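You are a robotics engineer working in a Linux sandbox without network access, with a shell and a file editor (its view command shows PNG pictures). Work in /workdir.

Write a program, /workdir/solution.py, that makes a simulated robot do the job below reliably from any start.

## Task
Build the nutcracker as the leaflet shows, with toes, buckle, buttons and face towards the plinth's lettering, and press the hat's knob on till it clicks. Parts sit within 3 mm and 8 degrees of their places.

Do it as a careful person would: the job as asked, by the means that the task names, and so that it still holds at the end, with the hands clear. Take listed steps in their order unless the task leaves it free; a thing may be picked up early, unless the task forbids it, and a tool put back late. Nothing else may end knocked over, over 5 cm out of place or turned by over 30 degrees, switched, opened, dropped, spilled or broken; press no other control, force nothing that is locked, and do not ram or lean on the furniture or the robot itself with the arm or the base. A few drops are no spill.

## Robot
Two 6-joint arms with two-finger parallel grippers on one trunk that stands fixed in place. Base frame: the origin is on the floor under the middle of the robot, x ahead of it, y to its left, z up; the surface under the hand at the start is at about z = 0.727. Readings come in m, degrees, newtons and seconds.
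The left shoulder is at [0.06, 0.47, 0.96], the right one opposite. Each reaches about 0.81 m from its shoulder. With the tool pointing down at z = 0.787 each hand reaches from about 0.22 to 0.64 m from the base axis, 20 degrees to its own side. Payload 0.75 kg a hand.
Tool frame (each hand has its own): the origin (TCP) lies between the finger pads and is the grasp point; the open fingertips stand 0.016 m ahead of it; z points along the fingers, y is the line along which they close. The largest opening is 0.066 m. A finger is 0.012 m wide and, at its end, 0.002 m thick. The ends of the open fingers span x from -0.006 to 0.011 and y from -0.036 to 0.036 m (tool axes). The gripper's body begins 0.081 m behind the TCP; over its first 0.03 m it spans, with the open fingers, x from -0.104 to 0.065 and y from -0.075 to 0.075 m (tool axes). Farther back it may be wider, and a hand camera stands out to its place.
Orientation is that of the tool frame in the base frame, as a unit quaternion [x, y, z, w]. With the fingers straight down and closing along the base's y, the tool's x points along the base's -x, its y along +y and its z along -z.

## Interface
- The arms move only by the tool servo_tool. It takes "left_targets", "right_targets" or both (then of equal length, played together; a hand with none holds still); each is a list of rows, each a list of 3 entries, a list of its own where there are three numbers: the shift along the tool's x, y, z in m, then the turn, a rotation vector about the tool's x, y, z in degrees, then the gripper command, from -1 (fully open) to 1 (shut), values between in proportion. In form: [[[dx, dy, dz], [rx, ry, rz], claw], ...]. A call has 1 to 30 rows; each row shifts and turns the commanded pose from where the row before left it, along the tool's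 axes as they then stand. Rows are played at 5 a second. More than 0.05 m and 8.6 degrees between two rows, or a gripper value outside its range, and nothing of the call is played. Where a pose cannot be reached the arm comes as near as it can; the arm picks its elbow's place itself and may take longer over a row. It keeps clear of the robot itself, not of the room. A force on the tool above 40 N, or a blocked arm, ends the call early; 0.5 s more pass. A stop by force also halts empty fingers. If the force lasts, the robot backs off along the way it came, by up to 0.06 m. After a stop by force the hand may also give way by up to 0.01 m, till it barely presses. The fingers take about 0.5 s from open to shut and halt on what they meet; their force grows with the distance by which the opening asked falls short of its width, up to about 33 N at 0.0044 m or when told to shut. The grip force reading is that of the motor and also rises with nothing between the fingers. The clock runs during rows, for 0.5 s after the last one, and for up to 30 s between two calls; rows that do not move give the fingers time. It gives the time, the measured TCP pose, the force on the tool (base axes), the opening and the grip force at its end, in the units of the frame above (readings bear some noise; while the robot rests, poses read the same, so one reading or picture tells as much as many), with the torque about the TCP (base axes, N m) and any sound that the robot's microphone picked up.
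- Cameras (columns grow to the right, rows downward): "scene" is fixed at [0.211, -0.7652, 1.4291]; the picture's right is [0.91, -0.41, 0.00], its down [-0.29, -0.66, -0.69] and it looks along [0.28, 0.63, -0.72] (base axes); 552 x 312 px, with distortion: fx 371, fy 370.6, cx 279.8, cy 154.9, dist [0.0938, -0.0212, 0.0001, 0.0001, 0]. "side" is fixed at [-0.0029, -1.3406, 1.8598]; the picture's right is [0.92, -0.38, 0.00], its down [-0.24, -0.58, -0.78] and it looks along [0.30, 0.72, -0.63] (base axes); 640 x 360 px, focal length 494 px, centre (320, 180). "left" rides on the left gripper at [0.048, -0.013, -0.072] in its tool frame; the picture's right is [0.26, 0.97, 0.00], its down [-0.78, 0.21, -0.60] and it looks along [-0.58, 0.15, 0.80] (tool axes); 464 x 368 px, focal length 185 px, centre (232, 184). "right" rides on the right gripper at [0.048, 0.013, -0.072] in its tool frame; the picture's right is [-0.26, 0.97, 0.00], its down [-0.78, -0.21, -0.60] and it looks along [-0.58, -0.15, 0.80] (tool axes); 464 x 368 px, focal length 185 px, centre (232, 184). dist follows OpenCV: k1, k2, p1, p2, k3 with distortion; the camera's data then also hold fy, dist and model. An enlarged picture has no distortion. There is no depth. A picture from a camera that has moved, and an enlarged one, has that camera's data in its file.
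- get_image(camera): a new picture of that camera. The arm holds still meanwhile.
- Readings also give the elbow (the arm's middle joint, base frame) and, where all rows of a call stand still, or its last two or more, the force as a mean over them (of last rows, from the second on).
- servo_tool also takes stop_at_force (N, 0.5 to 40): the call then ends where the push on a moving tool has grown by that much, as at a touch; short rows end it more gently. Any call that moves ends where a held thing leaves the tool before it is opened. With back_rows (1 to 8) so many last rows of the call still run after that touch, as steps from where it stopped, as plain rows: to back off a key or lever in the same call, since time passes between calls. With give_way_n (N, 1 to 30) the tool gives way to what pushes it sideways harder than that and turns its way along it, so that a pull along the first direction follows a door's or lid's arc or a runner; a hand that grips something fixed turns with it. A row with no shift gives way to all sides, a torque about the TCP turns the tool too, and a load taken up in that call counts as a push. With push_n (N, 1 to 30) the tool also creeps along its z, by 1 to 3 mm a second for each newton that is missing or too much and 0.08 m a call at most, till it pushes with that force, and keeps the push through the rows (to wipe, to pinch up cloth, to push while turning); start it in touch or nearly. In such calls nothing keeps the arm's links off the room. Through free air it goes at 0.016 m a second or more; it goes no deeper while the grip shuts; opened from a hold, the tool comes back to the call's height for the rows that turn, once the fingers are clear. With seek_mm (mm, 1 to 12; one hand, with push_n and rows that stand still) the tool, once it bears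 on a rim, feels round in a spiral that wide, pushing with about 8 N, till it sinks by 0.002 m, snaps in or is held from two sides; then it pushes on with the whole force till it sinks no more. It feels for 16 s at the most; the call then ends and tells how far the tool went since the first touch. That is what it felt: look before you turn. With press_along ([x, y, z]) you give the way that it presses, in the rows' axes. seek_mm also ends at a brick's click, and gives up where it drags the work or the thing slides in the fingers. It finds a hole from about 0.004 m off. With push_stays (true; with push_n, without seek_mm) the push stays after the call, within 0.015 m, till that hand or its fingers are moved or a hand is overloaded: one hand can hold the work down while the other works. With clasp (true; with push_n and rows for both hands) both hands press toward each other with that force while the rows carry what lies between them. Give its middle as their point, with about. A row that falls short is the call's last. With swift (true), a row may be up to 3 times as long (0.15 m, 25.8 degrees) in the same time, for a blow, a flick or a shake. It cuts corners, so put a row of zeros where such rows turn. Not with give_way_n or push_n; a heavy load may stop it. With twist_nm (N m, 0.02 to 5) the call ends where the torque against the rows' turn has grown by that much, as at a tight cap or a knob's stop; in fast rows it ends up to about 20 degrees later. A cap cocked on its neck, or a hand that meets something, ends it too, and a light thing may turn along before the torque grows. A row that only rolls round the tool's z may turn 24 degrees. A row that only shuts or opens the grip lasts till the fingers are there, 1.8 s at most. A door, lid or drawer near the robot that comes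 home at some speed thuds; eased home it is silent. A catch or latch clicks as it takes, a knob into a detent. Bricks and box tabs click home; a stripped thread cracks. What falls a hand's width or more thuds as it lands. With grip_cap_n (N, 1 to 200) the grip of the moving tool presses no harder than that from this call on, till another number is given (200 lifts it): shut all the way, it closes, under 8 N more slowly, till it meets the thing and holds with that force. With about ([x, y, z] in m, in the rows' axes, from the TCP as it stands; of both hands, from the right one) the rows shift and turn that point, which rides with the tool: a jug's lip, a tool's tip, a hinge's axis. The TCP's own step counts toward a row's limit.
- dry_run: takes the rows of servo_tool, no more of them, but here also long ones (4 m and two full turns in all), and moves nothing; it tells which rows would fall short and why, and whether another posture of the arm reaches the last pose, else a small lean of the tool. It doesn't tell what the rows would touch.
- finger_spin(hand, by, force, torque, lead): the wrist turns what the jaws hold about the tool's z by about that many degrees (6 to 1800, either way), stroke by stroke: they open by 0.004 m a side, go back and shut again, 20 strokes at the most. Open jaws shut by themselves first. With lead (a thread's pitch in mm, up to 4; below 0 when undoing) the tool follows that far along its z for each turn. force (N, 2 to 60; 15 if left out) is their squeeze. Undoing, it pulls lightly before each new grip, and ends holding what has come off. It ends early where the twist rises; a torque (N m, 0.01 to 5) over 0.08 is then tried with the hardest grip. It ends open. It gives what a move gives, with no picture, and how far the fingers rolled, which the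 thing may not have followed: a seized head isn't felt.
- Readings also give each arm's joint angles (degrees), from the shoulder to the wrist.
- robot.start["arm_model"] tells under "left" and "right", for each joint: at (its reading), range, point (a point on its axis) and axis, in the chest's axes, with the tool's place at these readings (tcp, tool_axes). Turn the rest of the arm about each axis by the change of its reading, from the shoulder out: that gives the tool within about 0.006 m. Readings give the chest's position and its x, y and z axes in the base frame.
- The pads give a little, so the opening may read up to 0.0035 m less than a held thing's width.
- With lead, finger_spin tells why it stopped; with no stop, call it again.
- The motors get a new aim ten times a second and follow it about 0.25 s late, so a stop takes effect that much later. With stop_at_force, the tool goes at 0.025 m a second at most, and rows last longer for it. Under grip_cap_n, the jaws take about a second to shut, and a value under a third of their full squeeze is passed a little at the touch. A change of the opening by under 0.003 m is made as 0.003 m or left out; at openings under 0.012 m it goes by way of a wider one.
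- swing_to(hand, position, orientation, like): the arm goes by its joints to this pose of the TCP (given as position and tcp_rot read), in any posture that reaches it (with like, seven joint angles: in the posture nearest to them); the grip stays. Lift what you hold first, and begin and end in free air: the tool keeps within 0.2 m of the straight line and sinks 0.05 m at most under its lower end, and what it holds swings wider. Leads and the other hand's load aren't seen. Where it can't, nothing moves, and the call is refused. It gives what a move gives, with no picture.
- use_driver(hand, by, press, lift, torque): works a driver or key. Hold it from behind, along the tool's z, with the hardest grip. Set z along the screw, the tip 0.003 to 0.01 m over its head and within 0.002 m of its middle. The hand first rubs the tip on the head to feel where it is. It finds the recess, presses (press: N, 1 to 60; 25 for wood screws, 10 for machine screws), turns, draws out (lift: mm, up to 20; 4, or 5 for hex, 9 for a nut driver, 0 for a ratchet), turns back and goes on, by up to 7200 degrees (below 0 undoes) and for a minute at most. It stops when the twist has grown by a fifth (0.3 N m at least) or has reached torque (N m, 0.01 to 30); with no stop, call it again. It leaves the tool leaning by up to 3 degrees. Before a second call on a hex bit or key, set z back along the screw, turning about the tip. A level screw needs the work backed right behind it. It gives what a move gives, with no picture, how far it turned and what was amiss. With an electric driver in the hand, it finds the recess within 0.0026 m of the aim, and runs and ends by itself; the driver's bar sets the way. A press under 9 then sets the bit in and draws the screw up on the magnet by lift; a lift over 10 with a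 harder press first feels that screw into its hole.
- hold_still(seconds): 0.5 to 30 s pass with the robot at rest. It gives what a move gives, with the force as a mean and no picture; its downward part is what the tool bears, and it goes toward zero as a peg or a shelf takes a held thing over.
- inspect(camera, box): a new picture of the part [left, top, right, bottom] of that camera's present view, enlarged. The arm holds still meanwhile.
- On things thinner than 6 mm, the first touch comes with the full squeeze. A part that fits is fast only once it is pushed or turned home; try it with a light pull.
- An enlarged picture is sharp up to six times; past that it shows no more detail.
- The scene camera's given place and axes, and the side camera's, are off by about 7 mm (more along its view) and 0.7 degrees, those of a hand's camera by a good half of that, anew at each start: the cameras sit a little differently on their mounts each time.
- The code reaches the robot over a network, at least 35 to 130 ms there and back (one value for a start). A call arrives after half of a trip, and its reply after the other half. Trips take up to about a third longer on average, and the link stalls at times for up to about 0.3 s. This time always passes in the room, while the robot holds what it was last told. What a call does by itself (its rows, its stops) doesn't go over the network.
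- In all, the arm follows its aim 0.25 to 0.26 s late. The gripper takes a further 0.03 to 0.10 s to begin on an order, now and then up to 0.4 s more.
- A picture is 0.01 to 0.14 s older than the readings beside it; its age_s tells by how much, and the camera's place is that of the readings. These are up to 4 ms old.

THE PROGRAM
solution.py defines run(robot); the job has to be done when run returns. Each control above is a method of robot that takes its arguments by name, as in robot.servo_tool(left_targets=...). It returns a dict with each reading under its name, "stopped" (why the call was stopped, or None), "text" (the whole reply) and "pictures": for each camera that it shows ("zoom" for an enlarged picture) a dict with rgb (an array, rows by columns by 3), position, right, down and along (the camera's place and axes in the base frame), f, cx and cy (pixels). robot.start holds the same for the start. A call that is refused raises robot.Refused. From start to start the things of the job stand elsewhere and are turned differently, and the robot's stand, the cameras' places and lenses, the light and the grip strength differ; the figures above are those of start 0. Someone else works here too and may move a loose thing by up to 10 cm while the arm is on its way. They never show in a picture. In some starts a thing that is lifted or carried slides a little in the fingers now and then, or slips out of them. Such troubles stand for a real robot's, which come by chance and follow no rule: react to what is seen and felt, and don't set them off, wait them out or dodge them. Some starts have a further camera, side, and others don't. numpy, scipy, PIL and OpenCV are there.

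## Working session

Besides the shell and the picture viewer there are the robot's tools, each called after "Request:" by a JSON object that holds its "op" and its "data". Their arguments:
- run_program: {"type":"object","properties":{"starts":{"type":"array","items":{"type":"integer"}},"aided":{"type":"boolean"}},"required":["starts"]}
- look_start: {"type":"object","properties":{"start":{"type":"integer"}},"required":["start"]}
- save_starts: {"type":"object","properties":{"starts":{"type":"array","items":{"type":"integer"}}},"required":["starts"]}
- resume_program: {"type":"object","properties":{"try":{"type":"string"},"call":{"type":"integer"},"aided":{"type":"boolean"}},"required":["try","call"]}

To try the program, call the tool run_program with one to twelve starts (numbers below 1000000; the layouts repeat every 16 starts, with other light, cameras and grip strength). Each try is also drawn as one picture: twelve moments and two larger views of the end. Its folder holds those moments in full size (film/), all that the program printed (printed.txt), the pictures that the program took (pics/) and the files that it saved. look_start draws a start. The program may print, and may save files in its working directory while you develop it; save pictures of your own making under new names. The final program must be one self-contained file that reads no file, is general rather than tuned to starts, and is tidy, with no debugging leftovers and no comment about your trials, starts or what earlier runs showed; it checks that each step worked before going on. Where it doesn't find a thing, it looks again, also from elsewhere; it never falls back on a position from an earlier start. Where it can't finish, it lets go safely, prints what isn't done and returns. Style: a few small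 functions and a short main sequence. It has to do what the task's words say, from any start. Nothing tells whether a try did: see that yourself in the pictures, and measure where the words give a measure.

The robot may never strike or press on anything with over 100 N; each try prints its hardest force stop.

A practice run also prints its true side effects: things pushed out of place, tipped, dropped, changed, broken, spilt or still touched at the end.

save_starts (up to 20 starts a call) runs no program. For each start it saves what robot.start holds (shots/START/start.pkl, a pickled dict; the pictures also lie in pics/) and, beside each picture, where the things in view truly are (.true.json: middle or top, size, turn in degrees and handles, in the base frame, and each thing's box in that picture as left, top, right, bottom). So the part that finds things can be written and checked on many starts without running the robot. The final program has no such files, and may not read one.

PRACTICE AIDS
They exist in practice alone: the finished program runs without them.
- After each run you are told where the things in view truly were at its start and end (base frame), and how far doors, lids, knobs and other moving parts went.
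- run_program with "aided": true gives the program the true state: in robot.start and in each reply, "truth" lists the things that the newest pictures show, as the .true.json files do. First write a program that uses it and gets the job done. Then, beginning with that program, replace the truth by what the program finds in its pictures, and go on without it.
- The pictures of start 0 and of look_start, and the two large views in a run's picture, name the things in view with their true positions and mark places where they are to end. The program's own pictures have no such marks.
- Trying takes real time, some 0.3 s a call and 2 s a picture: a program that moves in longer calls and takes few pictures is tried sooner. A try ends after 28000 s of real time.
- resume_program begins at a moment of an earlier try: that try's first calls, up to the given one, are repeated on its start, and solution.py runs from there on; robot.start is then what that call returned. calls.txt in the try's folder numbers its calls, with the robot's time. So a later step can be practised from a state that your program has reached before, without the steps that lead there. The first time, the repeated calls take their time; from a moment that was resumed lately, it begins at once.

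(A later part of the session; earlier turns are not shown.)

```bash
cd /workdir && wc -l src/*.py && cat src/d_arm.py
```

```text
  177 src/a_geometry.py
   81 src/b_parts.py
  256 src/c_vision.py
  273 src/d_arm.py
  124 src/e_planning.py
  127 src/f_bench.py
   99 src/g_calibration.py
  288 src/h_finding.py
  199 src/i_handling.py
   86 src/j_main.py
 1710 total


# ---------------------------------------------------------------- the arms

UPPER_ARM, FOREARM, HAND = np.array([0.05955, 0, 0.3]), 0.3, 0.1997
LOW, HIGH = np.array([[-60, -100, 24, -168, 8, -172], [150, 69.3, 172, 168, 123.5, 172]]) * DEG
STIFFNESS = np.array([43, 265, 227, 78, 37, 10])  # N m / rad
DRAG = np.array([0.12, 0.8, 0.45, 0.25, 0.25, 0.3]) * DEG  # how far friction keeps each joint behind its aim
OPEN = 66 * MM


def rod(first, last):
    """Balls ([x, y, z, radius], given in mm) from first to last, close enough to form a rod."""
    first, span, shares = np.array(first), np.subtract(last, first), [0]
    while shares[-1] < 1:
        shares.append(shares[-1] + max(3, first[3] + span[3] * shares[-1]) / norm(span[:3]))
    return (first + np.outer(np.minimum(shares, 1), span)) * MM


def finger(side):
    wedge = block((-1.35, 8.65), (0, 1.5), (16,)) + block((-21.15, 19.15), (5.6, 26), (-38,))
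    window = [(x, (16 - z) * 0.1037 + y, z) for x, z in ((2.35, -1.6), (-10.75, -37.5), (9.25, -37.5)) for y in (-0.02, 1)]
    return Shape(1.5, *[('black', np.array(points) * [1, side, 1]) for points in (wedge, window)])


def knuckle(side):
    points = [(x + 17.6, z, y - 51.5) for x, y, z in lathe((12, 5), (12, 27))[::3]]
    points += block((-20.4, 20.6), (4, 25), (-37,)) + block((-29.4,), (5, 27), (-55, -75))
    return Shape(1000, ('black', np.array(points) * [1, side, 1]))


JAWS = [(side, piece(side)) for piece in (finger, knuckle) for side in SIDES]
PALM = Shape(1000, *[('black', block(*size)) for size in (((-32, 36), (-75, 75), (-103, -77)),
                                                          ((-112, -60), (-24, 24), (-135, -90)),
                                                          ((-70, 25), (-35, 35), (-220, -100)))])
SLEEVE = slab('black', (0, 300), (-35, 35), (-35, 35))
FINGER_BALLS = np.vstack([rod((3.7 + 4.2 * k, 0.9, 15.2, 0.9), (10.5 * k - 1, 15.8, -38, 10.4)) for k in (-1, 0, 1)]
                         + [rod((-18, 16, z, 12), (18, 16, z, 12)) for z in (-52, -70)])
PALM_BALLS = np.vstack([rod((x, -60, -89, 21), (x, 60, -89, 21)) for x in (-16, 20)]
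                       + [rod((53, -13, -85, 20), (53, 13, -85, 20)), rod((-30, 0, -110, 33), (-88, 0, -112, 33)),
                          rod((-20, 0, -140, 55), (-20, 0, -195, 55))])
SLEEVE_BALLS = rod((0, 0, 0, 45), (270, 0, 0, 45))


def jaws(tool, width):
    return [Body(shape, tool @ pose(at=side * Y * width / 2)) for side, shape in JAWS]


def carried(T, balls):
    """The balls (..., ball, 4) of a frame at the poses T (..., 4, 4)."""
    centres = balls[..., :3] @ np.swapaxes(T[..., :3, :3], -1, -2) + T[..., None, :3, 3]
    return np.concatenate([centres, np.broadcast_to(balls[..., 3:], centres[..., :1].shape)], -1)


def finger_balls(opening):
    balls = FINGER_BALLS + np.asarray(opening)[..., None, None] * [0, 0.5, 0, 0]
    return np.concatenate([balls, balls * [1, -1, 1, 1]], -2)


class Trouble(Exception):
    """A step did not go as planned."""


class Arm:
    """One arm with its camera. Its joints are the motors' readings plus offsets that calibrate() finds."""

    def __init__(self, robot, side):
        self.robot, self.side, self.reading = robot, side, robot.start
        self.sign = 1 if side == 'left' else -1
        self.shoulder = self.given_shoulder = pose(at=(0.06, 0.47 * self.sign, 0.96))
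        self.aim, self.limits = (np.delete(robot.start['arm_model'][side][key], 2, 0).T * DEG for key in ('at', 'range'))
        self.sag, self.drag, self.way = np.array([0, -1, -0.35, 0, 0, 0]) * DEG, DRAG, np.ones(6)
        self.offsets, self.opening = np.zeros(6), OPEN
        self.mount = self.given_mount = inv(self.pose) @ camera_pose(robot.start['pictures'][side])
        self.likely_mount = self.mount, spread(4, 0.4)
        self.lens = View(robot.start['pictures'][side], None)
        self.held, self.in_hand, self.taken_at, self.heard_click = None, None, None, False

    def links(self, joints):
        """Poses of the forearm and the tool at the joint angles (..., 6)."""
        q, up, ahead = np.moveaxis(joints, -1, 0), -self.sign * Z, -self.sign * X
        elbow = self.shoulder @ spin(up, q[0]) @ spin(Y, q[1]) @ pose(at=UPPER_ARM) @ spin(Y, q[2] - np.pi / 2)
        wrist = elbow @ pose(at=FOREARM * X) @ spin(ahead, q[3]) @ spin(Y, q[4]) @ spin(ahead, q[5])
        return elbow, wrist @ pose(Y * np.pi / 2, HAND * X)

    def forward(self, joints):
        return self.links(joints)[1]

    def inverse(self, T):
        """Joint angles for tool poses (..., 4, 4); out of reach, the elbow comes out straight."""
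        T = inv(self.shoulder) @ T
        x, y, z = np.moveaxis(T[..., :3, 3] - HAND * T[..., :3, 2], -1, 0)
        upper, crook, out = norm(UPPER_ARM), np.arctan2(UPPER_ARM[0], UPPER_ARM[2]), np.hypot(x, y)
        bend = np.arccos(np.clip((out ** 2 + z ** 2 - upper ** 2 - FOREARM ** 2) / (2 * upper * FOREARM), -1, 1))
        lean = np.arctan2(out, z) - np.arctan2(FOREARM * np.sin(bend), upper + FOREARM * np.cos(bend))
        M = spin(Y, np.pi / 2 - lean - bend) @ spin(Z, -np.arctan2(y, x)) @ T @ spin(Y, -np.pi / 2)
        return np.stack([-self.sign * np.arctan2(y, x), lean - crook, bend + crook,
                         -self.sign * np.arctan2(M[..., 1, 0], -M[..., 2, 0]), np.arccos(np.clip(M[..., 0, 0], -1, 1)),
                         -self.sign * np.arctan2(M[..., 0, 1], M[..., 0, 2])], -1)

    def read(self, name):
        return np.array(self.reading[f'{self.side}_{name}'])

    def motors(self, T):
        """The motors' angles at which the robot reports the tool pose T."""
        return self.inverse(self.shoulder @ inv(self.given_shoulder) @ T)

    @property
    def joints(self):
        return self.motors(pose(Rotation.from_quat(self.read('tcp_rot')).as_matrix(), self.read('position'))) + self.offsets

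    @property
    def pose(self):
        return self.forward(self.joints)

    def balls(self, joints, opening):
        """Balls that enclose the forearm, the hand and its load at the joint angles (..., 6)."""
        forearm, tool = self.links(joints)
        balls = [carried(tool, finger_balls(opening)), carried(tool, PALM_BALLS), carried(forearm, SLEEVE_BALLS)]
        if self.held:
            balls.append(carried(tool @ self.in_hand, self.held.shape.balls))
        return np.concatenate(balls, -2)

    def bodies(self, joints):
        """The fingers, the hand and the forearm at the joint angles."""
        forearm, tool = self.links(joints)
        return jaws(tool, self.read('grip_width')) + [Body(PALM, tool), Body(SLEEVE, forearm)]

    def preview(self, joints, in_the_way=()):
        """The frame that the camera would have at the joint angles."""
        eye = Body(None, self.forward(joints) @ self.mount)
        eye.blockers = [*jaws(self.forward(joints), self.opening), *in_the_way]
        return self.lens.through(eye)

    def note(self, reading):
        """Take in the reply to a move."""
        self.reading = reading
        trace('reading', self)  #DEV
        self.heard_click |= 'snap' in str(reading.get('heard'))
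        if reading['stopped']:
            self.aim = self.joints - self.offsets
        if part := self.held:
            part.pose = self.pose @ self.in_hand
            if self.read('grip_width') < 4 * MM:
                self.held = None
                raise Trouble(f'the {part.name} is not in the fingers')
        if reading['stopped']:
            raise Trouble(f'the {self.side} arm was stopped: {reading["stopped"]}')

    def play(self, aims):
        """Command the motors through a list of joint angles, a row each."""
        aims = np.clip(aims, self.limits[0] + 0.1 * DEG, self.limits[1] - 0.1 * DEG)
        poses = self.forward(np.vstack([self.aim, aims]))
        claw = 1.0 if self.held else float(np.clip(1 - 2 * self.opening / OPEN, -1, 1))
        rows = [[step[:3, 3].tolist(), Rotation.from_matrix(step[:3, :3]).as_rotvec(degrees=True).tolist(), claw]
                for step in inv(poses[:-1]) @ poses[1:]]
        try:
            reading = self.robot.servo_tool(**{f'{self.side}_targets': rows})
        except self.robot.Refused as refusal:
            raise Trouble(f'a move of the {self.side} arm was refused: {refusal}') from refusal
        self.aim = aims[-1]
        self.note(reading)

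    def anchor(self):
        """Command the present aim outright, so that the errors of relative rows do not add up."""
        T = self.given_shoulder @ inv(self.shoulder) @ self.forward(self.aim)
        try:
            self.note(self.robot.swing_to(hand=self.side, position=T[:3, 3].tolist(),
                                          orientation=Rotation.from_matrix(T[:3, :3]).as_quat().tolist(),
                                          like=np.insert(self.aim / DEG, 2, 0).tolist()))
        except self.robot.Refused as refusal:
            trace('REFUSED', str(refusal)[:200])  #DEV
            self.play([self.aim] * 2)

    def glide(self, aim, pace=1.0, rest=2):
        """Ease the motors to an aim."""
        poses = self.forward(np.linspace(self.aim, aim, 9))
        steps = offset(poses[:-1], poses[1:]) * 8 * np.pi / 2
        count = int(max(norm(steps[:, :3], axis=1).max() / 0.045, norm(steps[:, 3:], axis=1).max() / (8 * DEG),
                        np.abs(aim - self.aim).max() / (7 * DEG)) / pace) + 1
        if count + rest > 30:
            self.glide((self.aim + aim) / 2, pace, 0)
            return self.glide(aim, pace, rest)
        share = (1 - np.cos(np.pi * np.minimum(np.arange(1, count + rest + 1) / count, 1))) / 2
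        self.play(self.aim + share[:, None] * (aim - self.aim))

    def move(self, joints, pace=0.3, learning=0.6):
        """Go to joint angles, aiming past them by the lag that each joint has shown in that direction."""
        self.way = np.where(np.abs(joints - self.joints) > 0.03 * DEG, np.sign(joints - self.joints), self.way)
        lead = self.sag + self.way * self.drag - self.offsets
        self.glide(joints + lead, pace, 1)
        miss, before = learning * np.clip(self.aim - lead - self.joints, -DEG, DEG), self.drag
        self.drag = np.clip(before + self.way * miss / 2, 0.3 * DRAG, 1.4 * DRAG)
        self.sag = self.sag + miss - self.way * (self.drag - before)

    def slide(self, goal, step=15 * MM):
        """Go straight to a tool pose, correcting the course after every step."""
        start = self.pose
        span = offset(start, goal)
        count = int(max(norm(span[:3]), 0.1 * norm(span[3:])) / step + 0.99)
        for k in range(1, count + 1):
            stop = moved(start, span * k / count)
            self.move(self.inverse(stop))
            trace('lag', offset(stop, self.pose)[2])  #DEV
            if span[2] < 0 and offset(stop, self.pose)[2] > 12 * MM:
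                raise Trouble(f'something is in the way under the {self.side} hand')

    def settle(self, goal, tolerance, tries=8):
        """Correct the tool's position till it is within tolerance of the goal, or twice that in height."""
        for _ in range(tries):
            if norm(offset(self.pose, goal)[:3] * [1, 1, 0.5]) < tolerance:
                return
            self.move(self.inverse(goal))
            trace('settle', self, goal)  #DEV

    def press(self, goal, force, stir=0.0, aside=(0, 0, 0)):
        """Push down from a tool pose with a force, circling out to stir, in the way that the soft joints give."""
        joints = self.inverse(goal)
        jacobian = offset(goal, self.forward(joints + 1e-4 * np.eye(6)))[:, :3] / 1e-4
        by_force = jacobian / STIFFNESS[:, None]
        by_shift = by_force @ inv(jacobian.T @ by_force)
        down = self.sag + np.sign(self.inverse(raised(goal, -MM)) - joints) * self.drag
        aim = joints - self.offsets + down - force * by_force[:, 2] + by_shift @ aside
        self.glide(aim, 0.3, 1)
        if stir:
            circles = spin(Z, np.arange(20))[:, :3, 0] * np.interp(np.arange(20), (0, 6, 13, 19), (0, 1, 1, 0))[:, None]
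            self.play(aim + stir * circles @ by_shift.T)

    def relax(self):
        """Take the strain off the joints, so that the hand stays put when it lets go."""
        self.glide(self.joints - self.offsets + self.sag, 0.3, 1)

    def grip(self, opening):
        self.opening = min(opening, OPEN)
        self.play([self.aim] * 3)


class Shot(Body):
    """An arm's camera where it stands now."""

    def __init__(self, arm, in_the_way):
        self.arm, self.in_the_way = arm, in_the_way
        self.motors, self.width = arm.joints - arm.offsets, arm.read('grip_width')
        super().__init__(None, self.expected)
        self.frame = arm.lens.through(self)

    @property
    def expected(self):
        """The camera's pose by the arm's joints."""
        return self.arm.forward(self.motors + self.arm.offsets) @ self.arm.mount

    @property
    def blockers(self):
        return jaws(self.pose @ inv(self.arm.mount), self.width) + self.in_the_way

    def picture(self, box):
        return self.arm.robot.inspect(camera=self.arm.side, box=np.round(box, 2).tolist())['pictures']['zoom']

    def panorama(self):
        """All that the camera sees, joined from four enlarged quarters."""
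        half = np.tile(self.frame.size / 2, 2)
        quarters = [[self.picture(half * (x, y, x + 1, y + 1)) for x in (0, 1)] for y in (0, 1)]
        rgb = join(*[join(left['rgb'], right['rgb'], 1) for left, right in quarters], 0)
        return View({**quarters[0][0], 'rgb': rgb}, self)

    def close_up(self, points, margin=15 * MM):
        """An enlarged view of the points and so much around them."""
        size, (pixels, depth) = self.frame.size, self.frame.project(points)
        pixels = np.clip(pixels, 0, size)
        share = (np.ptp(pixels, axis=0) + 2 * margin * self.frame.f / depth.mean()) / size
        half = size / 2 * np.clip(share.max(), 1 / 6, 1)
        middle = np.clip((pixels.min(0) + pixels.max(0)) / 2, half, size - half)
        return View(self.picture(np.r_[middle - half, middle + half]), self)
```

```bash
cd /workdir && cat src/i_handling.py
```

```text
# ---------------------------------------------------------------- taking and putting down

def see_resting(bench, arm, part, reach):
    """Measure where a part rests before the fingers."""
    views = [bench.shoot(arm).close_up(part.corners)]
    before = part.pose  #DEV
    seen = search(views, part, bench.scene(), [part.pose], grid(reach, MM, (X, Y)), 1.5 * MM, spread(10, 10, 0.5, 1, 1, 5))
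    trace('observe', 'resting', views, bench.scene(), [part], [before], [seen])  #DEV
    if seen < STILL_THERE:
        raise Trouble(f'the {part.name} is no longer in its place')


def track(bench, arm, part, views):
    """Measure a part that may have slid and turned between the fingers; rates the fit."""
    tool = arm.pose
    axes = np.kron(np.eye(2), tool[:3, :3])
    poses = list(tool @ spin(Y, np.array([0, -15, 15]) * DEG) @ inv(tool) @ part.pose)
    poses += list(part.pose @ spin(Z, np.array([-35, -15, 15, 35]) * DEG)) * (part.name in ('boot', 'skirt', 'chest'))
    for step in (MM, 2.5 * MM):
        seen = search(views, part, bench.scene(), poses, grid(12 * step, step, tool[:3, [0, 2]].T), step,
                      axes @ spread(3, 1, 3, 8, 8, 8) @ axes.T, [view.eye for view in views[1:]])
        if seen > SEEN:
            break
    part.pose = part.pose @ likely_turns(views, part, bench.scene())[0]
    arm.in_hand = inv(tool) @ part.pose
    return seen


def clasp(arm, part, grasp):
    """Shut the fingers on a part, which centres it between them."""
    arm.held, arm.in_hand, arm.taken_at = part, inv(arm.pose) @ part.pose, (arm.pose, part.corners[:, 2].min())
    arm.in_hand[1, 3] -= (arm.in_hand @ grasp)[1, 3]
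    arm.grip(arm.opening)
    trace('grip', arm.opening - GAP, arm.read('grip_width'), arm.read('grasp_force'))  #DEV


def unclasp(arm):
    arm.held = None
    arm.grip(arm.read('grip_width') + 1.7 * GAP)


def lift_clear(bench, arm):
    """Raise the held part till it is clear of everything, pegs included."""
    start, balls = arm.pose, carried(arm.held.pose, arm.held.shape.balls)
    height = next((h for h in np.arange(0, 0.13, 0.01) if clearance(balls + [0, 0, h, 0], bench.scene(arm.held)) > 15 * MM), 0)
    arm.slide(raised(start, height + 10 * MM), 10 * MM)


def back_off(arm):
    arm.slide(arm.pose @ pose(at=-BACK * Z))


def take(bench, arm, part, grasp, width):
    arm.opening = min(width + GAP, OPEN)
    bench.travel(bench.other(arm), PARK)
    bench.travel(arm, arm.inverse(part.pose @ grasp @ pose(at=-BACK * Z)))
    see_resting(bench, arm, part, 12 * MM)
    tool = part.pose @ grasp
    arm.slide(tool @ pose(at=-0.8 * BACK * Z))
    arm.slide(tool, 10 * MM)
    see_resting(bench, arm, part, 4 * MM)
    arm.settle(pose(tool[:3, :3], (part.pose @ grasp)[:3, 3]), MM)
    clasp(arm, part, grasp)
    for shift in drawn_out(part.name, part.pose) * [Z, X]:
        arm.slide(pose(at=shift) @ arm.pose, 6 * MM)
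    lift_clear(bench, arm)


def can_hold(bench, arm, places):
    """Whether the arm can hold its part at each of the poses, with room for the hand."""
    joints = arm.inverse(places @ inv(arm.in_hand))
    hand = arm.balls(joints, arm.opening)[..., :-len(arm.held.shape.balls), :]
    return (slack(arm, joints, 5 * DEG) > -2 * DEG) & (clearance(hand, bench.scene(arm.held)) > -MM)


def put_down(bench, arm, *wanted):
    """Set the held part down as its grip allows: in the wanted pose, in a free place, or where it was taken."""
    part, places = arm.held, np.array([*wanted, *bench.stands(arm.held)])
    views = [bench.shoot(arm).close_up(part.corners)]
    before = part.pose  #DEV
    seen = track(bench, arm, part, views)
    trace('observe', 'held', views, bench.scene(), [part], [before], [seen])  #DEV
    suited = places[can_hold(bench, arm, places) & can_hold(bench, arm, raised(places, LIFT))]
    tool, ground = (suited[0] @ inv(arm.in_hand), bench.board.pose[2, 3]) if len(suited) else arm.taken_at
    tool = raised(tool, ground - apply(tool @ arm.in_hand, part.shape.corners)[:, 2].min())
    bench.travel(arm, arm.inverse(raised(tool, LIFT)))
    arm.slide(raised(tool, 4 * MM), 10 * MM)
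    arm.move(arm.inverse(raised(tool, -2 * MM)), learning=0)
    unclasp(arm)
    back_off(arm)


# ---------------------------------------------------------------- fitting a part

def sight(bench, arm, part, base):
    """Measure a part and what it goes on together, with both cameras; the rest of the work shifts with the latter."""
    shots, before, steady = [bench.shoot(arm), bench.shoot(bench.other(arm))], base.pose, spread(2, 2, 0.7, 0.3, 0.3, 2)
    of_part, of_base = ([shot.close_up(body.corners) for shot in shots] for body in (part, base))
    was = [part.pose, base.pose]  #DEV
    seen = [search(of_base, base, bench.scene(), [before], grid(12 * MM, MM, (X, Y)), 1.5 * MM, steady, shots[1:]),
            track(bench, arm, part, of_part)]
    priors = {part: (part.pose, spread(2, 3)), base: (base.pose, steady), shots[1]: (shots[1].pose, spread(1, 0.2))}
    fit(of_part + of_base, [part, base], bench.scene(), priors, 1.5 * MM)
    trace('observe', 'sight', of_part + of_base, bench.scene(), [part, base], was, seen[::-1])  #DEV
    found, base.pose = base.pose, before
    if min(seen) < STILL_THERE:
        raise Trouble(f'the {part.name} or the {base.name} is not where it should be')
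    bench.shift_work(moved(before, offset(before, found) * [1, 1, 1, 0, 0, base is bench.plinth]) @ inv(before))
    base.pose, arm.in_hand = found, inv(arm.pose) @ part.pose


def over(arm, place, height):
    """The tool pose that holds the part at a height over a place."""
    return place @ pose(at=height * Z) @ inv(arm.in_hand)


def height_over(arm, place):
    return (inv(place) @ arm.held.pose)[2, 3]


def approach(bench, arm, place, heights):
    """Bring the held part to each of the heights over a place, if it lies in the fingers so that it can go there."""
    turn = norm(offset(arm.held.pose, place)[3:])
    if turn > 35 * DEG or not can_hold(bench, arm, np.array([place, raised(place, heights[-1])])).all():
        raise Trouble(f'the {arm.held.name} has shifted too far in the fingers')
    for height in heights:
        arm.slide(over(arm, place, height), 7 * MM)
        trace('step', 'near', arm, place)  #DEV


def push_home(arm, place):
    """Ease the held part down to its place, stirring it where it sticks."""
    stalls = 0
    while (height := height_over(arm, place)) > 0.5 * MM and stalls < 3:
        arm.move(arm.inverse(over(arm, place, max(height - 6 * MM, -2 * MM))), learning=0)
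        trace('step', 'down', arm, place)  #DEV
        if height_over(arm, place) < 1.8 * MM:
            break
        if height_over(arm, place) > height - 2 * MM:
            arm.press(over(arm, place, height_over(arm, place)), 2 + stalls, (1 + stalls) * MM)
            trace('step', 'stir', arm, place)  #DEV
        stalls = stalls + 1 if height_over(arm, place) > height - MM else 0


def press_on(arm):
    """Press the held part down ever harder till it clicks, keeping the figure from leaning."""
    start, aside = arm.pose, np.zeros(3)
    for force in range(2, 28, 2):
        if arm.heard_click:
            break
        arm.press(start, force, aside=aside)
        aside += 0.7 * offset(arm.pose, start)[:3] * [1, 1, 0]
        trace('press', force, fmt(offset(start, arm.pose)[:3] * 1000), fmt(arm.read('wrist_force')))  #DEV


def thread(bench, arm, base, seat, entry):
    """Bring the held part over its seat, under the other arm's camera, and slide it down."""
    part = arm.held
    bench.travel(arm, arm.inverse(over(arm, base.pose @ seat, entry + HOVER)))
    points = np.vstack([part.corners, apply(base.pose @ seat, part.shape.corners)])
    ahead = [over(arm, base.pose @ seat, height) @ pose(at=-back * Z) for height, back in ((entry / 2, 0), (0, 0), (0, BACK))]
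    bench.face(bench.other(arm), [part, base], points, [bench.shoot(arm).frame], ahead=ahead)
    sight(bench, arm, part, base)
    for _ in range(5):
        approach(bench, arm, base.pose @ seat, (entry + 14 * MM, entry + 9 * MM))
        sight(bench, arm, part, base)
        approach(bench, arm, base.pose @ seat, (entry + 5 * MM, entry + 2 * MM))
        push_home(arm, base.pose @ seat)
        if height_over(arm, base.pose @ seat) < entry - 4 * MM:
            return
        arm.slide(over(arm, base.pose @ seat, entry + HOVER))
    raise Trouble(f'the {part.name} does not go onto the {base.name}')


def mount(bench, arm, base, seat, entry):
    """Fit the held part and let go of it."""
    thread(bench, arm, base, seat, entry)
    if arm.held.name == 'knob':
        press_on(arm)
    arm.relax()
    unclasp(arm)
    back_off(arm)


def sits(bench, arm, part):
    """Whether a part, which that arm's camera faces, is in the place that the leaflet's next step shows."""
    _, base, seat, _ = bench.step
    if norm(offset(base.pose @ seat, part.pose)[:3]) > 10 * MM:
        return False
    bench.face(bench.other(arm), [part, base], part.corners, [bench.shoot(arm).frame])
    sight(bench, arm, part, base)
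    miss = inv(base.pose @ seat) @ part.pose
    turn = norm(offset(pose(), miss)[3:]) if part.name in KEYED else norm(miss[:3, 2] - Z)
    trace('SITS', part.name, fmt([*miss[:3, 3] * 1000, turn / DEG]))  #DEV
    if part.name == 'knob':
        return any(arm.heard_click for arm in bench.arms)
    return norm(miss[:3, 3]) < 2.2 * MM and turn < (3.3 if part.name == 'boot' else 4.5) * DEG
```

```bash
cd /workdir && cat src/e_planning.py src/f_bench.py src/j_main.py
```

```text
# ---------------------------------------------------------------- planning

PARK = np.array([0, -35, 100, 0, 95, 0]) * DEG
TOUR = np.array([[5, -20, 125, 15, 35, 155], [-5, 15, 80, 10, 115, -5], [20, 10, 80, -15, 100, -80],
                 [55, 25, 65, -20, 60, -140], [45, -10, 120, -35, 40, -130]]) * DEG
RAISES = np.array([[0, s, e, 0, 0, 0] for s, e in ((0, 0), (-7, 0), (-20, 0), (-15, 22), (-35, 20), (-55, 45))]) * DEG
TURNS = spin(Z, np.arange(0, 360, 10) * DEG)
BACK, LIFT, HOVER, GAP = 50 * MM, 40 * MM, 20 * MM, 10 * MM
RANDOM = np.random.default_rng(0)


def slack(arm, joints, stretch=0.0):
    """How far the motors are from their nearest limit, if the elbow may stretch so much farther than it should."""
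    motors = joints - arm.offsets
    return np.minimum(motors - LOW + [0, 0, stretch, 0, 0, 0], HIGH - motors).min(-1)


def route(arm, goal, obstacles):
    """Joint angles to pass through on a short way to the goal that keeps well clear of the obstacles."""
    start = arm.joints
    least = min(0, *clearance(arm.balls(np.array([start, goal]), arm.opening), obstacles)) - MM
    above = [*(start + RAISES[1:]), *(goal + RAISES[1:]), PARK]
    strays = [end + RANDOM.normal(0, 15 * DEG, 6) for end in (start, goal) for _ in range(7)]
    for stops, margin in (([], 25 * MM), (above, least), (above + strays, least)):
        nodes = np.array([start, goal] + [np.clip(stop, LOW + arm.offsets, HIGH + arm.offsets) for stop in stops])
        pairs = np.triu_indices(len(nodes), 1)
        balls = arm.balls(np.linspace(nodes[pairs[0]], nodes[pairs[1]], 30), arm.opening)
        steps = norm(np.gradient(balls[..., ::9, :3], axis=0), axis=-1).max(-1)
        gaps = clearance(balls, obstacles, 45 * MM)
        costs, narrowest = np.zeros((2, len(nodes), len(nodes)))
        costs[pairs] = 0.1 + (steps * (1 + 300 * np.exp((steps / 2 - gaps) / (5 * MM)))).sum(0)
        narrowest[pairs] = narrowest[pairs[::-1]] = gaps.min(0)
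        following, path = dijkstra(costs, False, 1, True)[1], [0]
        while path[-1] != 1:
            path.append(following[path[-1]])
        if narrowest[path[:-1], path[1:]].min() > margin:
            return nodes[path[1:]]
    raise Trouble(f'no free way for the {arm.side} arm')


def viewpoints(arm, points, distances, obstacles):
    """Postures from which the arm's camera has all the points in its frame."""
    tools = np.tile(np.eye(4), (8000, 1, 1))
    tools[:, :3, :3] = Rotation.random(len(tools), RANDOM).as_matrix()
    in_tool = arm.mount[:3, 3] + RANDOM.uniform(*distances, (len(tools), 1)) * [-0.32, 0, 0.95]
    tools[:, :3, 3] = (points.min(0) + points.max(0)) / 2 - (tools[:, :3, :3] @ in_tool[..., None])[..., 0]
    joints = arm.inverse(tools)
    joints = joints[(slack(arm, joints) > 0) & (joints[:, 2] > 35 * DEG) & (np.abs(joints[:, 3]) < 110 * DEG)]
    joints = joints[clearance(arm.balls(joints, arm.opening), obstacles, 40 * MM) > 35 * MM]
    return [q for q in joints[:200] if arm.preview(q).shows(points, 15).all()]


def close_viewpoints(arm, points, obstacles):
    postures = viewpoints(arm, points, (0.14, 0.3), obstacles)
    return (postures if len(postures) > 20 else postures + viewpoints(arm, points, (0.3, 0.45), obstacles))[:70]


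def grasps_at(kind, height, wide, narrow):
    """Tool poses round one waist of a part, their jaw widths and their costs."""
    depths = {8 * MM: 0, 3.5 * MM: 0.6, 3 * MM - narrow / 3: 16}  # how far the fingertips pass the axis, and its cost
    leans = [spin(Y, np.pi - lean * DEG) for lean in range(0, 151, 10)]
    hands = [spin(Z, roll) @ pose(at=(-3.7 * MM, 0, depth - 16 * MM)) for roll in (0, np.pi) for depth in depths]
    length = SHAPES[kind].corners[:, 2].max()
    holds = [raised(lean, height) for lean in leans] + [raised(spin(X, np.pi / 2), length / 2)]
    poses = TURNS[:, None] @ np.array([hold @ hand for hold in holds for hand in hands])
    across, along, endwise = np.moveaxis(np.abs(poses[..., :3, 1]), -1, 0)
    widths = 2 * np.hypot(wide * across, narrow * along) + length * endwise
    costs = (np.resize(list(depths.values()), poses.shape[1]) + 0.25 * np.arccos(-poses[..., 2, 2]) ** 2 + 3 * endwise
             + (wide > narrow) * (20 * along ** 2 * across + 1.5) * across)
    part = [Body(SHAPES[kind], pose())]
    closed = clearance(carried(poses, finger_balls(widths)), part, 0.0) > -1.5 * MM
    entering = np.min([clearance(carried(poses @ pose(at=-Z * BACK * k), finger_balls(widths + GAP)), part, 6 * MM)
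                       for k in np.linspace(0.15, 1, 6)], 0)
    costs += 4 * np.exp(1 - entering / MM) + 3 * ~(np.roll(closed, 1, 0) & np.roll(closed, -1, 0))
    return poses, widths, np.where(closed & (entering > MM) & (widths < OPEN - 6 * MM), costs, np.inf)


@functools.cache
def grasps(kind):
    """Tool poses in a part's frame (by turn about its axis and by style), their jaw widths and their costs."""
    poses, widths, costs = zip(*[grasps_at(kind, *np.array(waist) * MM) for waist in WAISTS[kind]])
    return np.hstack(poses), np.hstack(widths), np.hstack([cost + 3 * rank for rank, cost in enumerate(costs)])


def drawn_out(kind, T):
    """How far a part at the pose T has to go up, and then ahead, to come out from under the robot's stand."""
    corners = apply(T, SHAPES[kind].corners)
    ahead, headroom = 0.19 - corners[:, 0].min(), STAND.corners[:, 2].min() - corners[:, 2].max()
    return (ahead > 0) * (ahead * X + np.clip(headroom - 4 * MM, 0, 16 * MM) * Z)


def grasp_costs(arm, kind, T, lift, obstacles):
    """What it costs the arm to take or leave a part at the pose T with each of its grasps."""
    (poses, widths, own), shares = grasps(kind), (0, 0.15, 0.35, 0.6, 1)
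    joints = arm.inverse(np.array([T @ poses @ pose(at=-Z * BACK * k) for k in shares]
                                  + [pose(at=drawn_out(kind, T) + lift * k * Z) @ T @ poses for k in shares]))
    usable = np.isfinite(own) & (slack(arm, joints).min(0) > 0) & (np.ptp(joints, axis=0).max(-1) < 70 * DEG)
    openings = [np.minimum(widths + GAP, OPEN)] * 5 + [widths] * 5
    usable[usable] = clearance(arm.balls(joints[0, usable], widths[usable]), obstacles, 2 * MM) > MM
    gaps = np.min([clearance(arm.balls(q[usable], opening[usable]), obstacles, 12 * MM) for q, opening in zip(joints, openings)], 0)
    costs = np.full(own.shape, np.inf)
    strain = 2 * np.exp(-slack(arm, joints[:, usable], -5 * DEG).min(0) / (8 * DEG))
    costs[usable] = np.where(gaps > MM, (5 * MM / gaps) ** 2 + strain, np.inf)
    return costs + own / 2


def stations(arms, kind, T, any_turn, lift, obstacles):
    """The pose T, or all its turns about the part's axis, each with its costs by arm and grasp."""
    costs = np.array([grasp_costs(arm, kind, T, lift, obstacles) for arm in arms])
    return [(T @ turn, np.roll(costs, -k, 1)) for k, turn in enumerate(TURNS if any_turn else TURNS[:1])]


def cheapest_carry(start, goals, rests):
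    """Of the ways from the costs start to a goal, by way of up to two rests: the cost and the first carry."""
    places = goals + rests
    costs = np.array([costs.ravel() for _, costs in places], np.float32)
    onward = np.r_[np.zeros(len(goals)), np.full(len(rests), np.inf)].astype(np.float32)
    for _ in range(2):
        onward[len(goals):] = 2 + (costs[len(goals):] + (costs + onward[:, None]).min(0)).min(1)
    total = costs + onward[:, None] + start.ravel().astype(np.float32)
    place, choice = np.unravel_index(total.argmin(), total.shape)
    return total[place, choice], np.unravel_index(choice, start.shape), places[place][0], place < len(goals)


# ---------------------------------------------------------------- the bench and what is known of it

TABLE = slab('table', (0, 1200), (-1200, 1200), (-60, -12))
STAND = Body(Shape(1000, ('none', block((-200, 179), (-700, 700), (800, 836)) + block((-200, 165), (-700, 700), (772,))),
                   *[disc('none', 85, 836, 1000, at=(60, 470 * s)) for s in SIDES]), pose())
UNSEEN = Body(Shape(1000, ('none', block((100, 1000), (-1000, 1000), (0, 830))),
                    ('none', block((660, 1000), (-1000, 1000), (0, 1010)))), pose())


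class Bench:
    """The two arms and the things before them."""

    def __init__(self, robot):
        self.arms = [Arm(robot, side) for side in ('left', 'right')]
        self.plinth, self.board = Body(PLINTH, pose(at=0.74 * Z), 'plinth'), Body(BOARD, pose(), 'board')
        self.fixtures, self.loose, self.built = [STAND, UNSEEN], [], []
        self.refuted = []  # the kinds and places of finds that a close look did not bear out
        self.suspects = []  # stand-ins where a part that was not found could be

    @property
    def table(self):
        return Body(TABLE, pose(at=self.plinth.pose[2, 3] * Z))

    @property
    def step(self):
        """The leaflet's next step: the kind of part, what it goes on, its seat there and how far it slides down."""
        kind, on, seat, entry = STEPS[len(self.built)]
        base = next(body for body in [self.plinth] + self.built if body.name == on)
        return kind, base, pose(at=np.array(seat) * MM), entry * MM

    def shift_work(self, shift):
        for body in [self.plinth] + self.built:
            body.pose = shift @ body.pose

    def scene(self, *without):
        bodies = [self.table, self.board, self.plinth] + self.fixtures + self.loose + self.built
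        return [body for body in bodies if body not in without]

    def other(self, arm):
        return self.arms[arm is self.arms[0]]

    def obstacles(self, arm, ahead=()):
        """What an arm has to keep clear of; the other arm counts as it stands and at the tool poses ahead of it."""
        other = self.other(arm)
        postures = [other.joints, *map(other.inverse, ahead)]
        return self.scene(arm.held) + [body for joints in postures for body in other.bodies(joints)]

    def travel(self, arm, joints):
        if joints is PARK and np.abs(joints - arm.joints).max() < 3 * DEG:
            return
        for stop in route(arm, joints, self.obstacles(arm)):
            arm.move(stop, pace=0.35 if arm.held else 1, learning=0)
        arm.anchor()

    def shoot(self, arm):
        other = self.other(arm)
        return Shot(arm, other.bodies(other.joints))

    def tour(self):
        """Views of the whole table, by one arm after the other."""
        views = []
        for arm in self.arms:
            self.travel(self.other(arm), PARK)
            arm.opening = OPEN
            postures = TOUR + RANDOM.uniform(-3, 3, TOUR.shape) * DEG
            for joints in postures[clearance(arm.balls(postures, OPEN), self.obstacles(arm)) > 25 * MM]:
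                self.travel(arm, joints)
                views.append(self.shoot(arm).panorama())
        return views

    def face(self, arm, bodies, points, known, ahead=()):
        """Shoot the points from where the arm's camera adds most to what the known views tell of the bodies."""
        scene, others, obstacles = self.scene(), self.shoot(arm).in_the_way, self.obstacles(arm, ahead)
        so_far = [sum((4 * Outline(view, body, scene).information() for view in known), spread(2, 6)) for body in bodies]

        def doubt(joints):
            view = arm.preview(joints, others)
            total = sum(np.diag(inv(weight + Outline(view, body, scene).information())) @ np.repeat([1, body.shape.radius ** 2], 3)
                        for body, weight in zip(bodies, so_far))
            return total * (1 + 0.05 * norm(joints - arm.joints))

        postures = close_viewpoints(arm, points, obstacles)
        if not postures:
            raise Trouble(f'the {arm.side} camera cannot face the {bodies[0].name}')
        self.travel(arm, min(postures, key=doubt))
        return self.shoot(arm)

    def free_spots(self, part):
        """The freest place in each of twelve fields of the board, the handiest first."""
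        middles, spots = block(range(-250, 251, 100), (-65, 65), (0,)), []
        for field in apply(self.board.pose, np.array(middles)[:, None] * MM + grid(60 * MM, 10 * MM, (X, Y))):
            free = np.minimum(room(field + 10 * MM * Z, self.scene(part)[2:] + self.suspects), part.shape.radius + 50 * MM)
            merit = free - 0.2 * norm(field[:, :2] - (0.35, 0), axis=1)
            spots.append((-merit.max(), *field[merit.argmax()]))
        return np.array(sorted(spots))[:, 1:]

    def stands(self, part):
        """Poses in which a part can stand on the board."""
        return np.vstack([pose(at=spot) @ TURNS for spot in self.free_spots(part)])

    def plan(self, part, seat=None, entry=0):
        """The next carry of a part toward its seat, or else a free place: arm, grasp, width, place, whether the last."""
        def options(places, any_turn, lift=LIFT):
            return [each for T in places for each in stations(self.arms, part.name, T, any_turn, lift, self.scene(part))]

        spots, round_part, rests = [pose(at=spot) for spot in self.free_spots(part)], part.name not in KEYED, []
        sunk = min(room(part.corners, [self.board, self.table]).min(), 0)
        (_, clear), (_, grazing) = options([raised(part.pose, play - sunk) for play in (0, 2.5 * MM)], False)
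        start = np.minimum(clear, grazing + 20)
        goals = options(spots[:4], True) if seat is None else options([seat], round_part, entry + HOVER)
        best = cheapest_carry(start, goals, rests)
        if best[0] > 5:
            rests += options(spots, True)
            best = cheapest_carry(start, goals, rests)
        if best[0] > 11 and part.pose[2, 2] < 0.3:
            ways = [pose(at=-np.r_[part.middle[:2], part.corners[:, 2].min()]) @ part.pose]
            ways += [turns[0] for turns in restings(part.name)[1::3] if part.pose[2, 2] < -0.3]
            rests += options([spot @ turn @ way for spot in spots[:5] for turn in TURNS[::4] for way in ways], round_part)
            best = cheapest_carry(start, goals, rests)
        cost, (arm, *grasp), place, home = best
        if not np.isfinite(cost):
            raise Trouble(f'no grasp takes the {part.name} to its place')
        poses, widths, _ = grasps(part.name)
        trace('plan', part.name, cost, arm, grasp, home)  #DEV
        return self.arms[arm], poses[tuple(grasp)], widths[tuple(grasp)], place, home


# ---------------------------------------------------------------- the job

def set_aside(bench, part):
    """Bring a part to a free place on the board."""
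    examine(bench, part)
    arm, grasp, width, place, _ = bench.plan(part)
    take(bench, arm, part, grasp, width)
    put_down(bench, arm, place)


def add_part(bench):
    """Do the leaflet's next step, if need be by way of places on the board where the part is gripped anew."""
    kind, base, seat, entry = bench.step
    parts = [part for part in bench.loose if part.name == kind]
    if not parts:
        raise Trouble(f'no {kind} is to be seen')
    part = min(parts, key=lambda part: norm(part.middle - apply(base.pose @ seat, part.shape.middle)))
    for _ in range(7):
        if sits(bench, examine(bench, part), part):
            break
        arm, grasp, width, place, last = bench.plan(part, base.pose @ seat, entry)
        take(bench, arm, part, grasp, width)
        if last:
            mount(bench, arm, base, inv(base.pose) @ place, entry)
        else:
            put_down(bench, arm, place)
        if kind not in KEYED and sits(bench, arm, part):
            break
    else:
        raise Trouble(f'the {kind} keeps ending up badly')
    bench.loose.remove(part)
    bench.built.append(part)


def clear_hands(bench):
    """Put down whatever is held and take both hands away."""
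    for arm in sorted(bench.arms, key=lambda arm: arm.held is not None):
        if arm.held:
            lift_clear(bench, arm)
            put_down(bench, arm)
        elif clearance(arm.balls(arm.joints, arm.opening), bench.scene()) < 15 * MM:
            back_off(arm)
        bench.travel(arm, PARK)


def recover(bench, repeated):
    """Clear the hands and look over the table again; after repeated trouble, have the last step checked anew."""
    clear_hands(bench)
    survey(bench, bench.tour())
    if repeated and bench.built:
        bench.loose.append(bench.built.pop())


def prepare(bench, views):
    """Find everything, and fetch the parts that lean on the robot's stand before they slide under it."""
    survey(bench, views)
    for part in [part for part in bench.loose if room(part.corners, [STAND]).min() < 8 * MM]:
        set_aside(bench, part)


def build(bench):
    """Work through the leaflet, giving each step up to six tries."""
    troubles, get_ready = collections.Counter(), functools.partial(prepare, bench, calibrate(bench))
    while troubles[len(bench.built)] < 6:
        try:
            get_ready()
            while len(bench.built) < len(STEPS):
                add_part(bench)
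            return
        except Trouble as trouble:
            print(f'Trouble: {trouble}.')
            troubles[len(bench.built)] += 1
            get_ready = functools.partial(recover, bench, troubles[len(bench.built)] > 2)


def run(robot):
    bench = Bench(robot)
    for stage in (build, clear_hands, clear_hands):
        try:
            stage(bench)
        except (Trouble, robot.Refused) as trouble:
            print(f'Stopped: {trouble}.')
    left = [step[0] for step in STEPS[len(bench.built):]]
    print(f'Not fitted: {", ".join(left)}.' if left else 'The nutcracker is built and its knob has clicked.')
```

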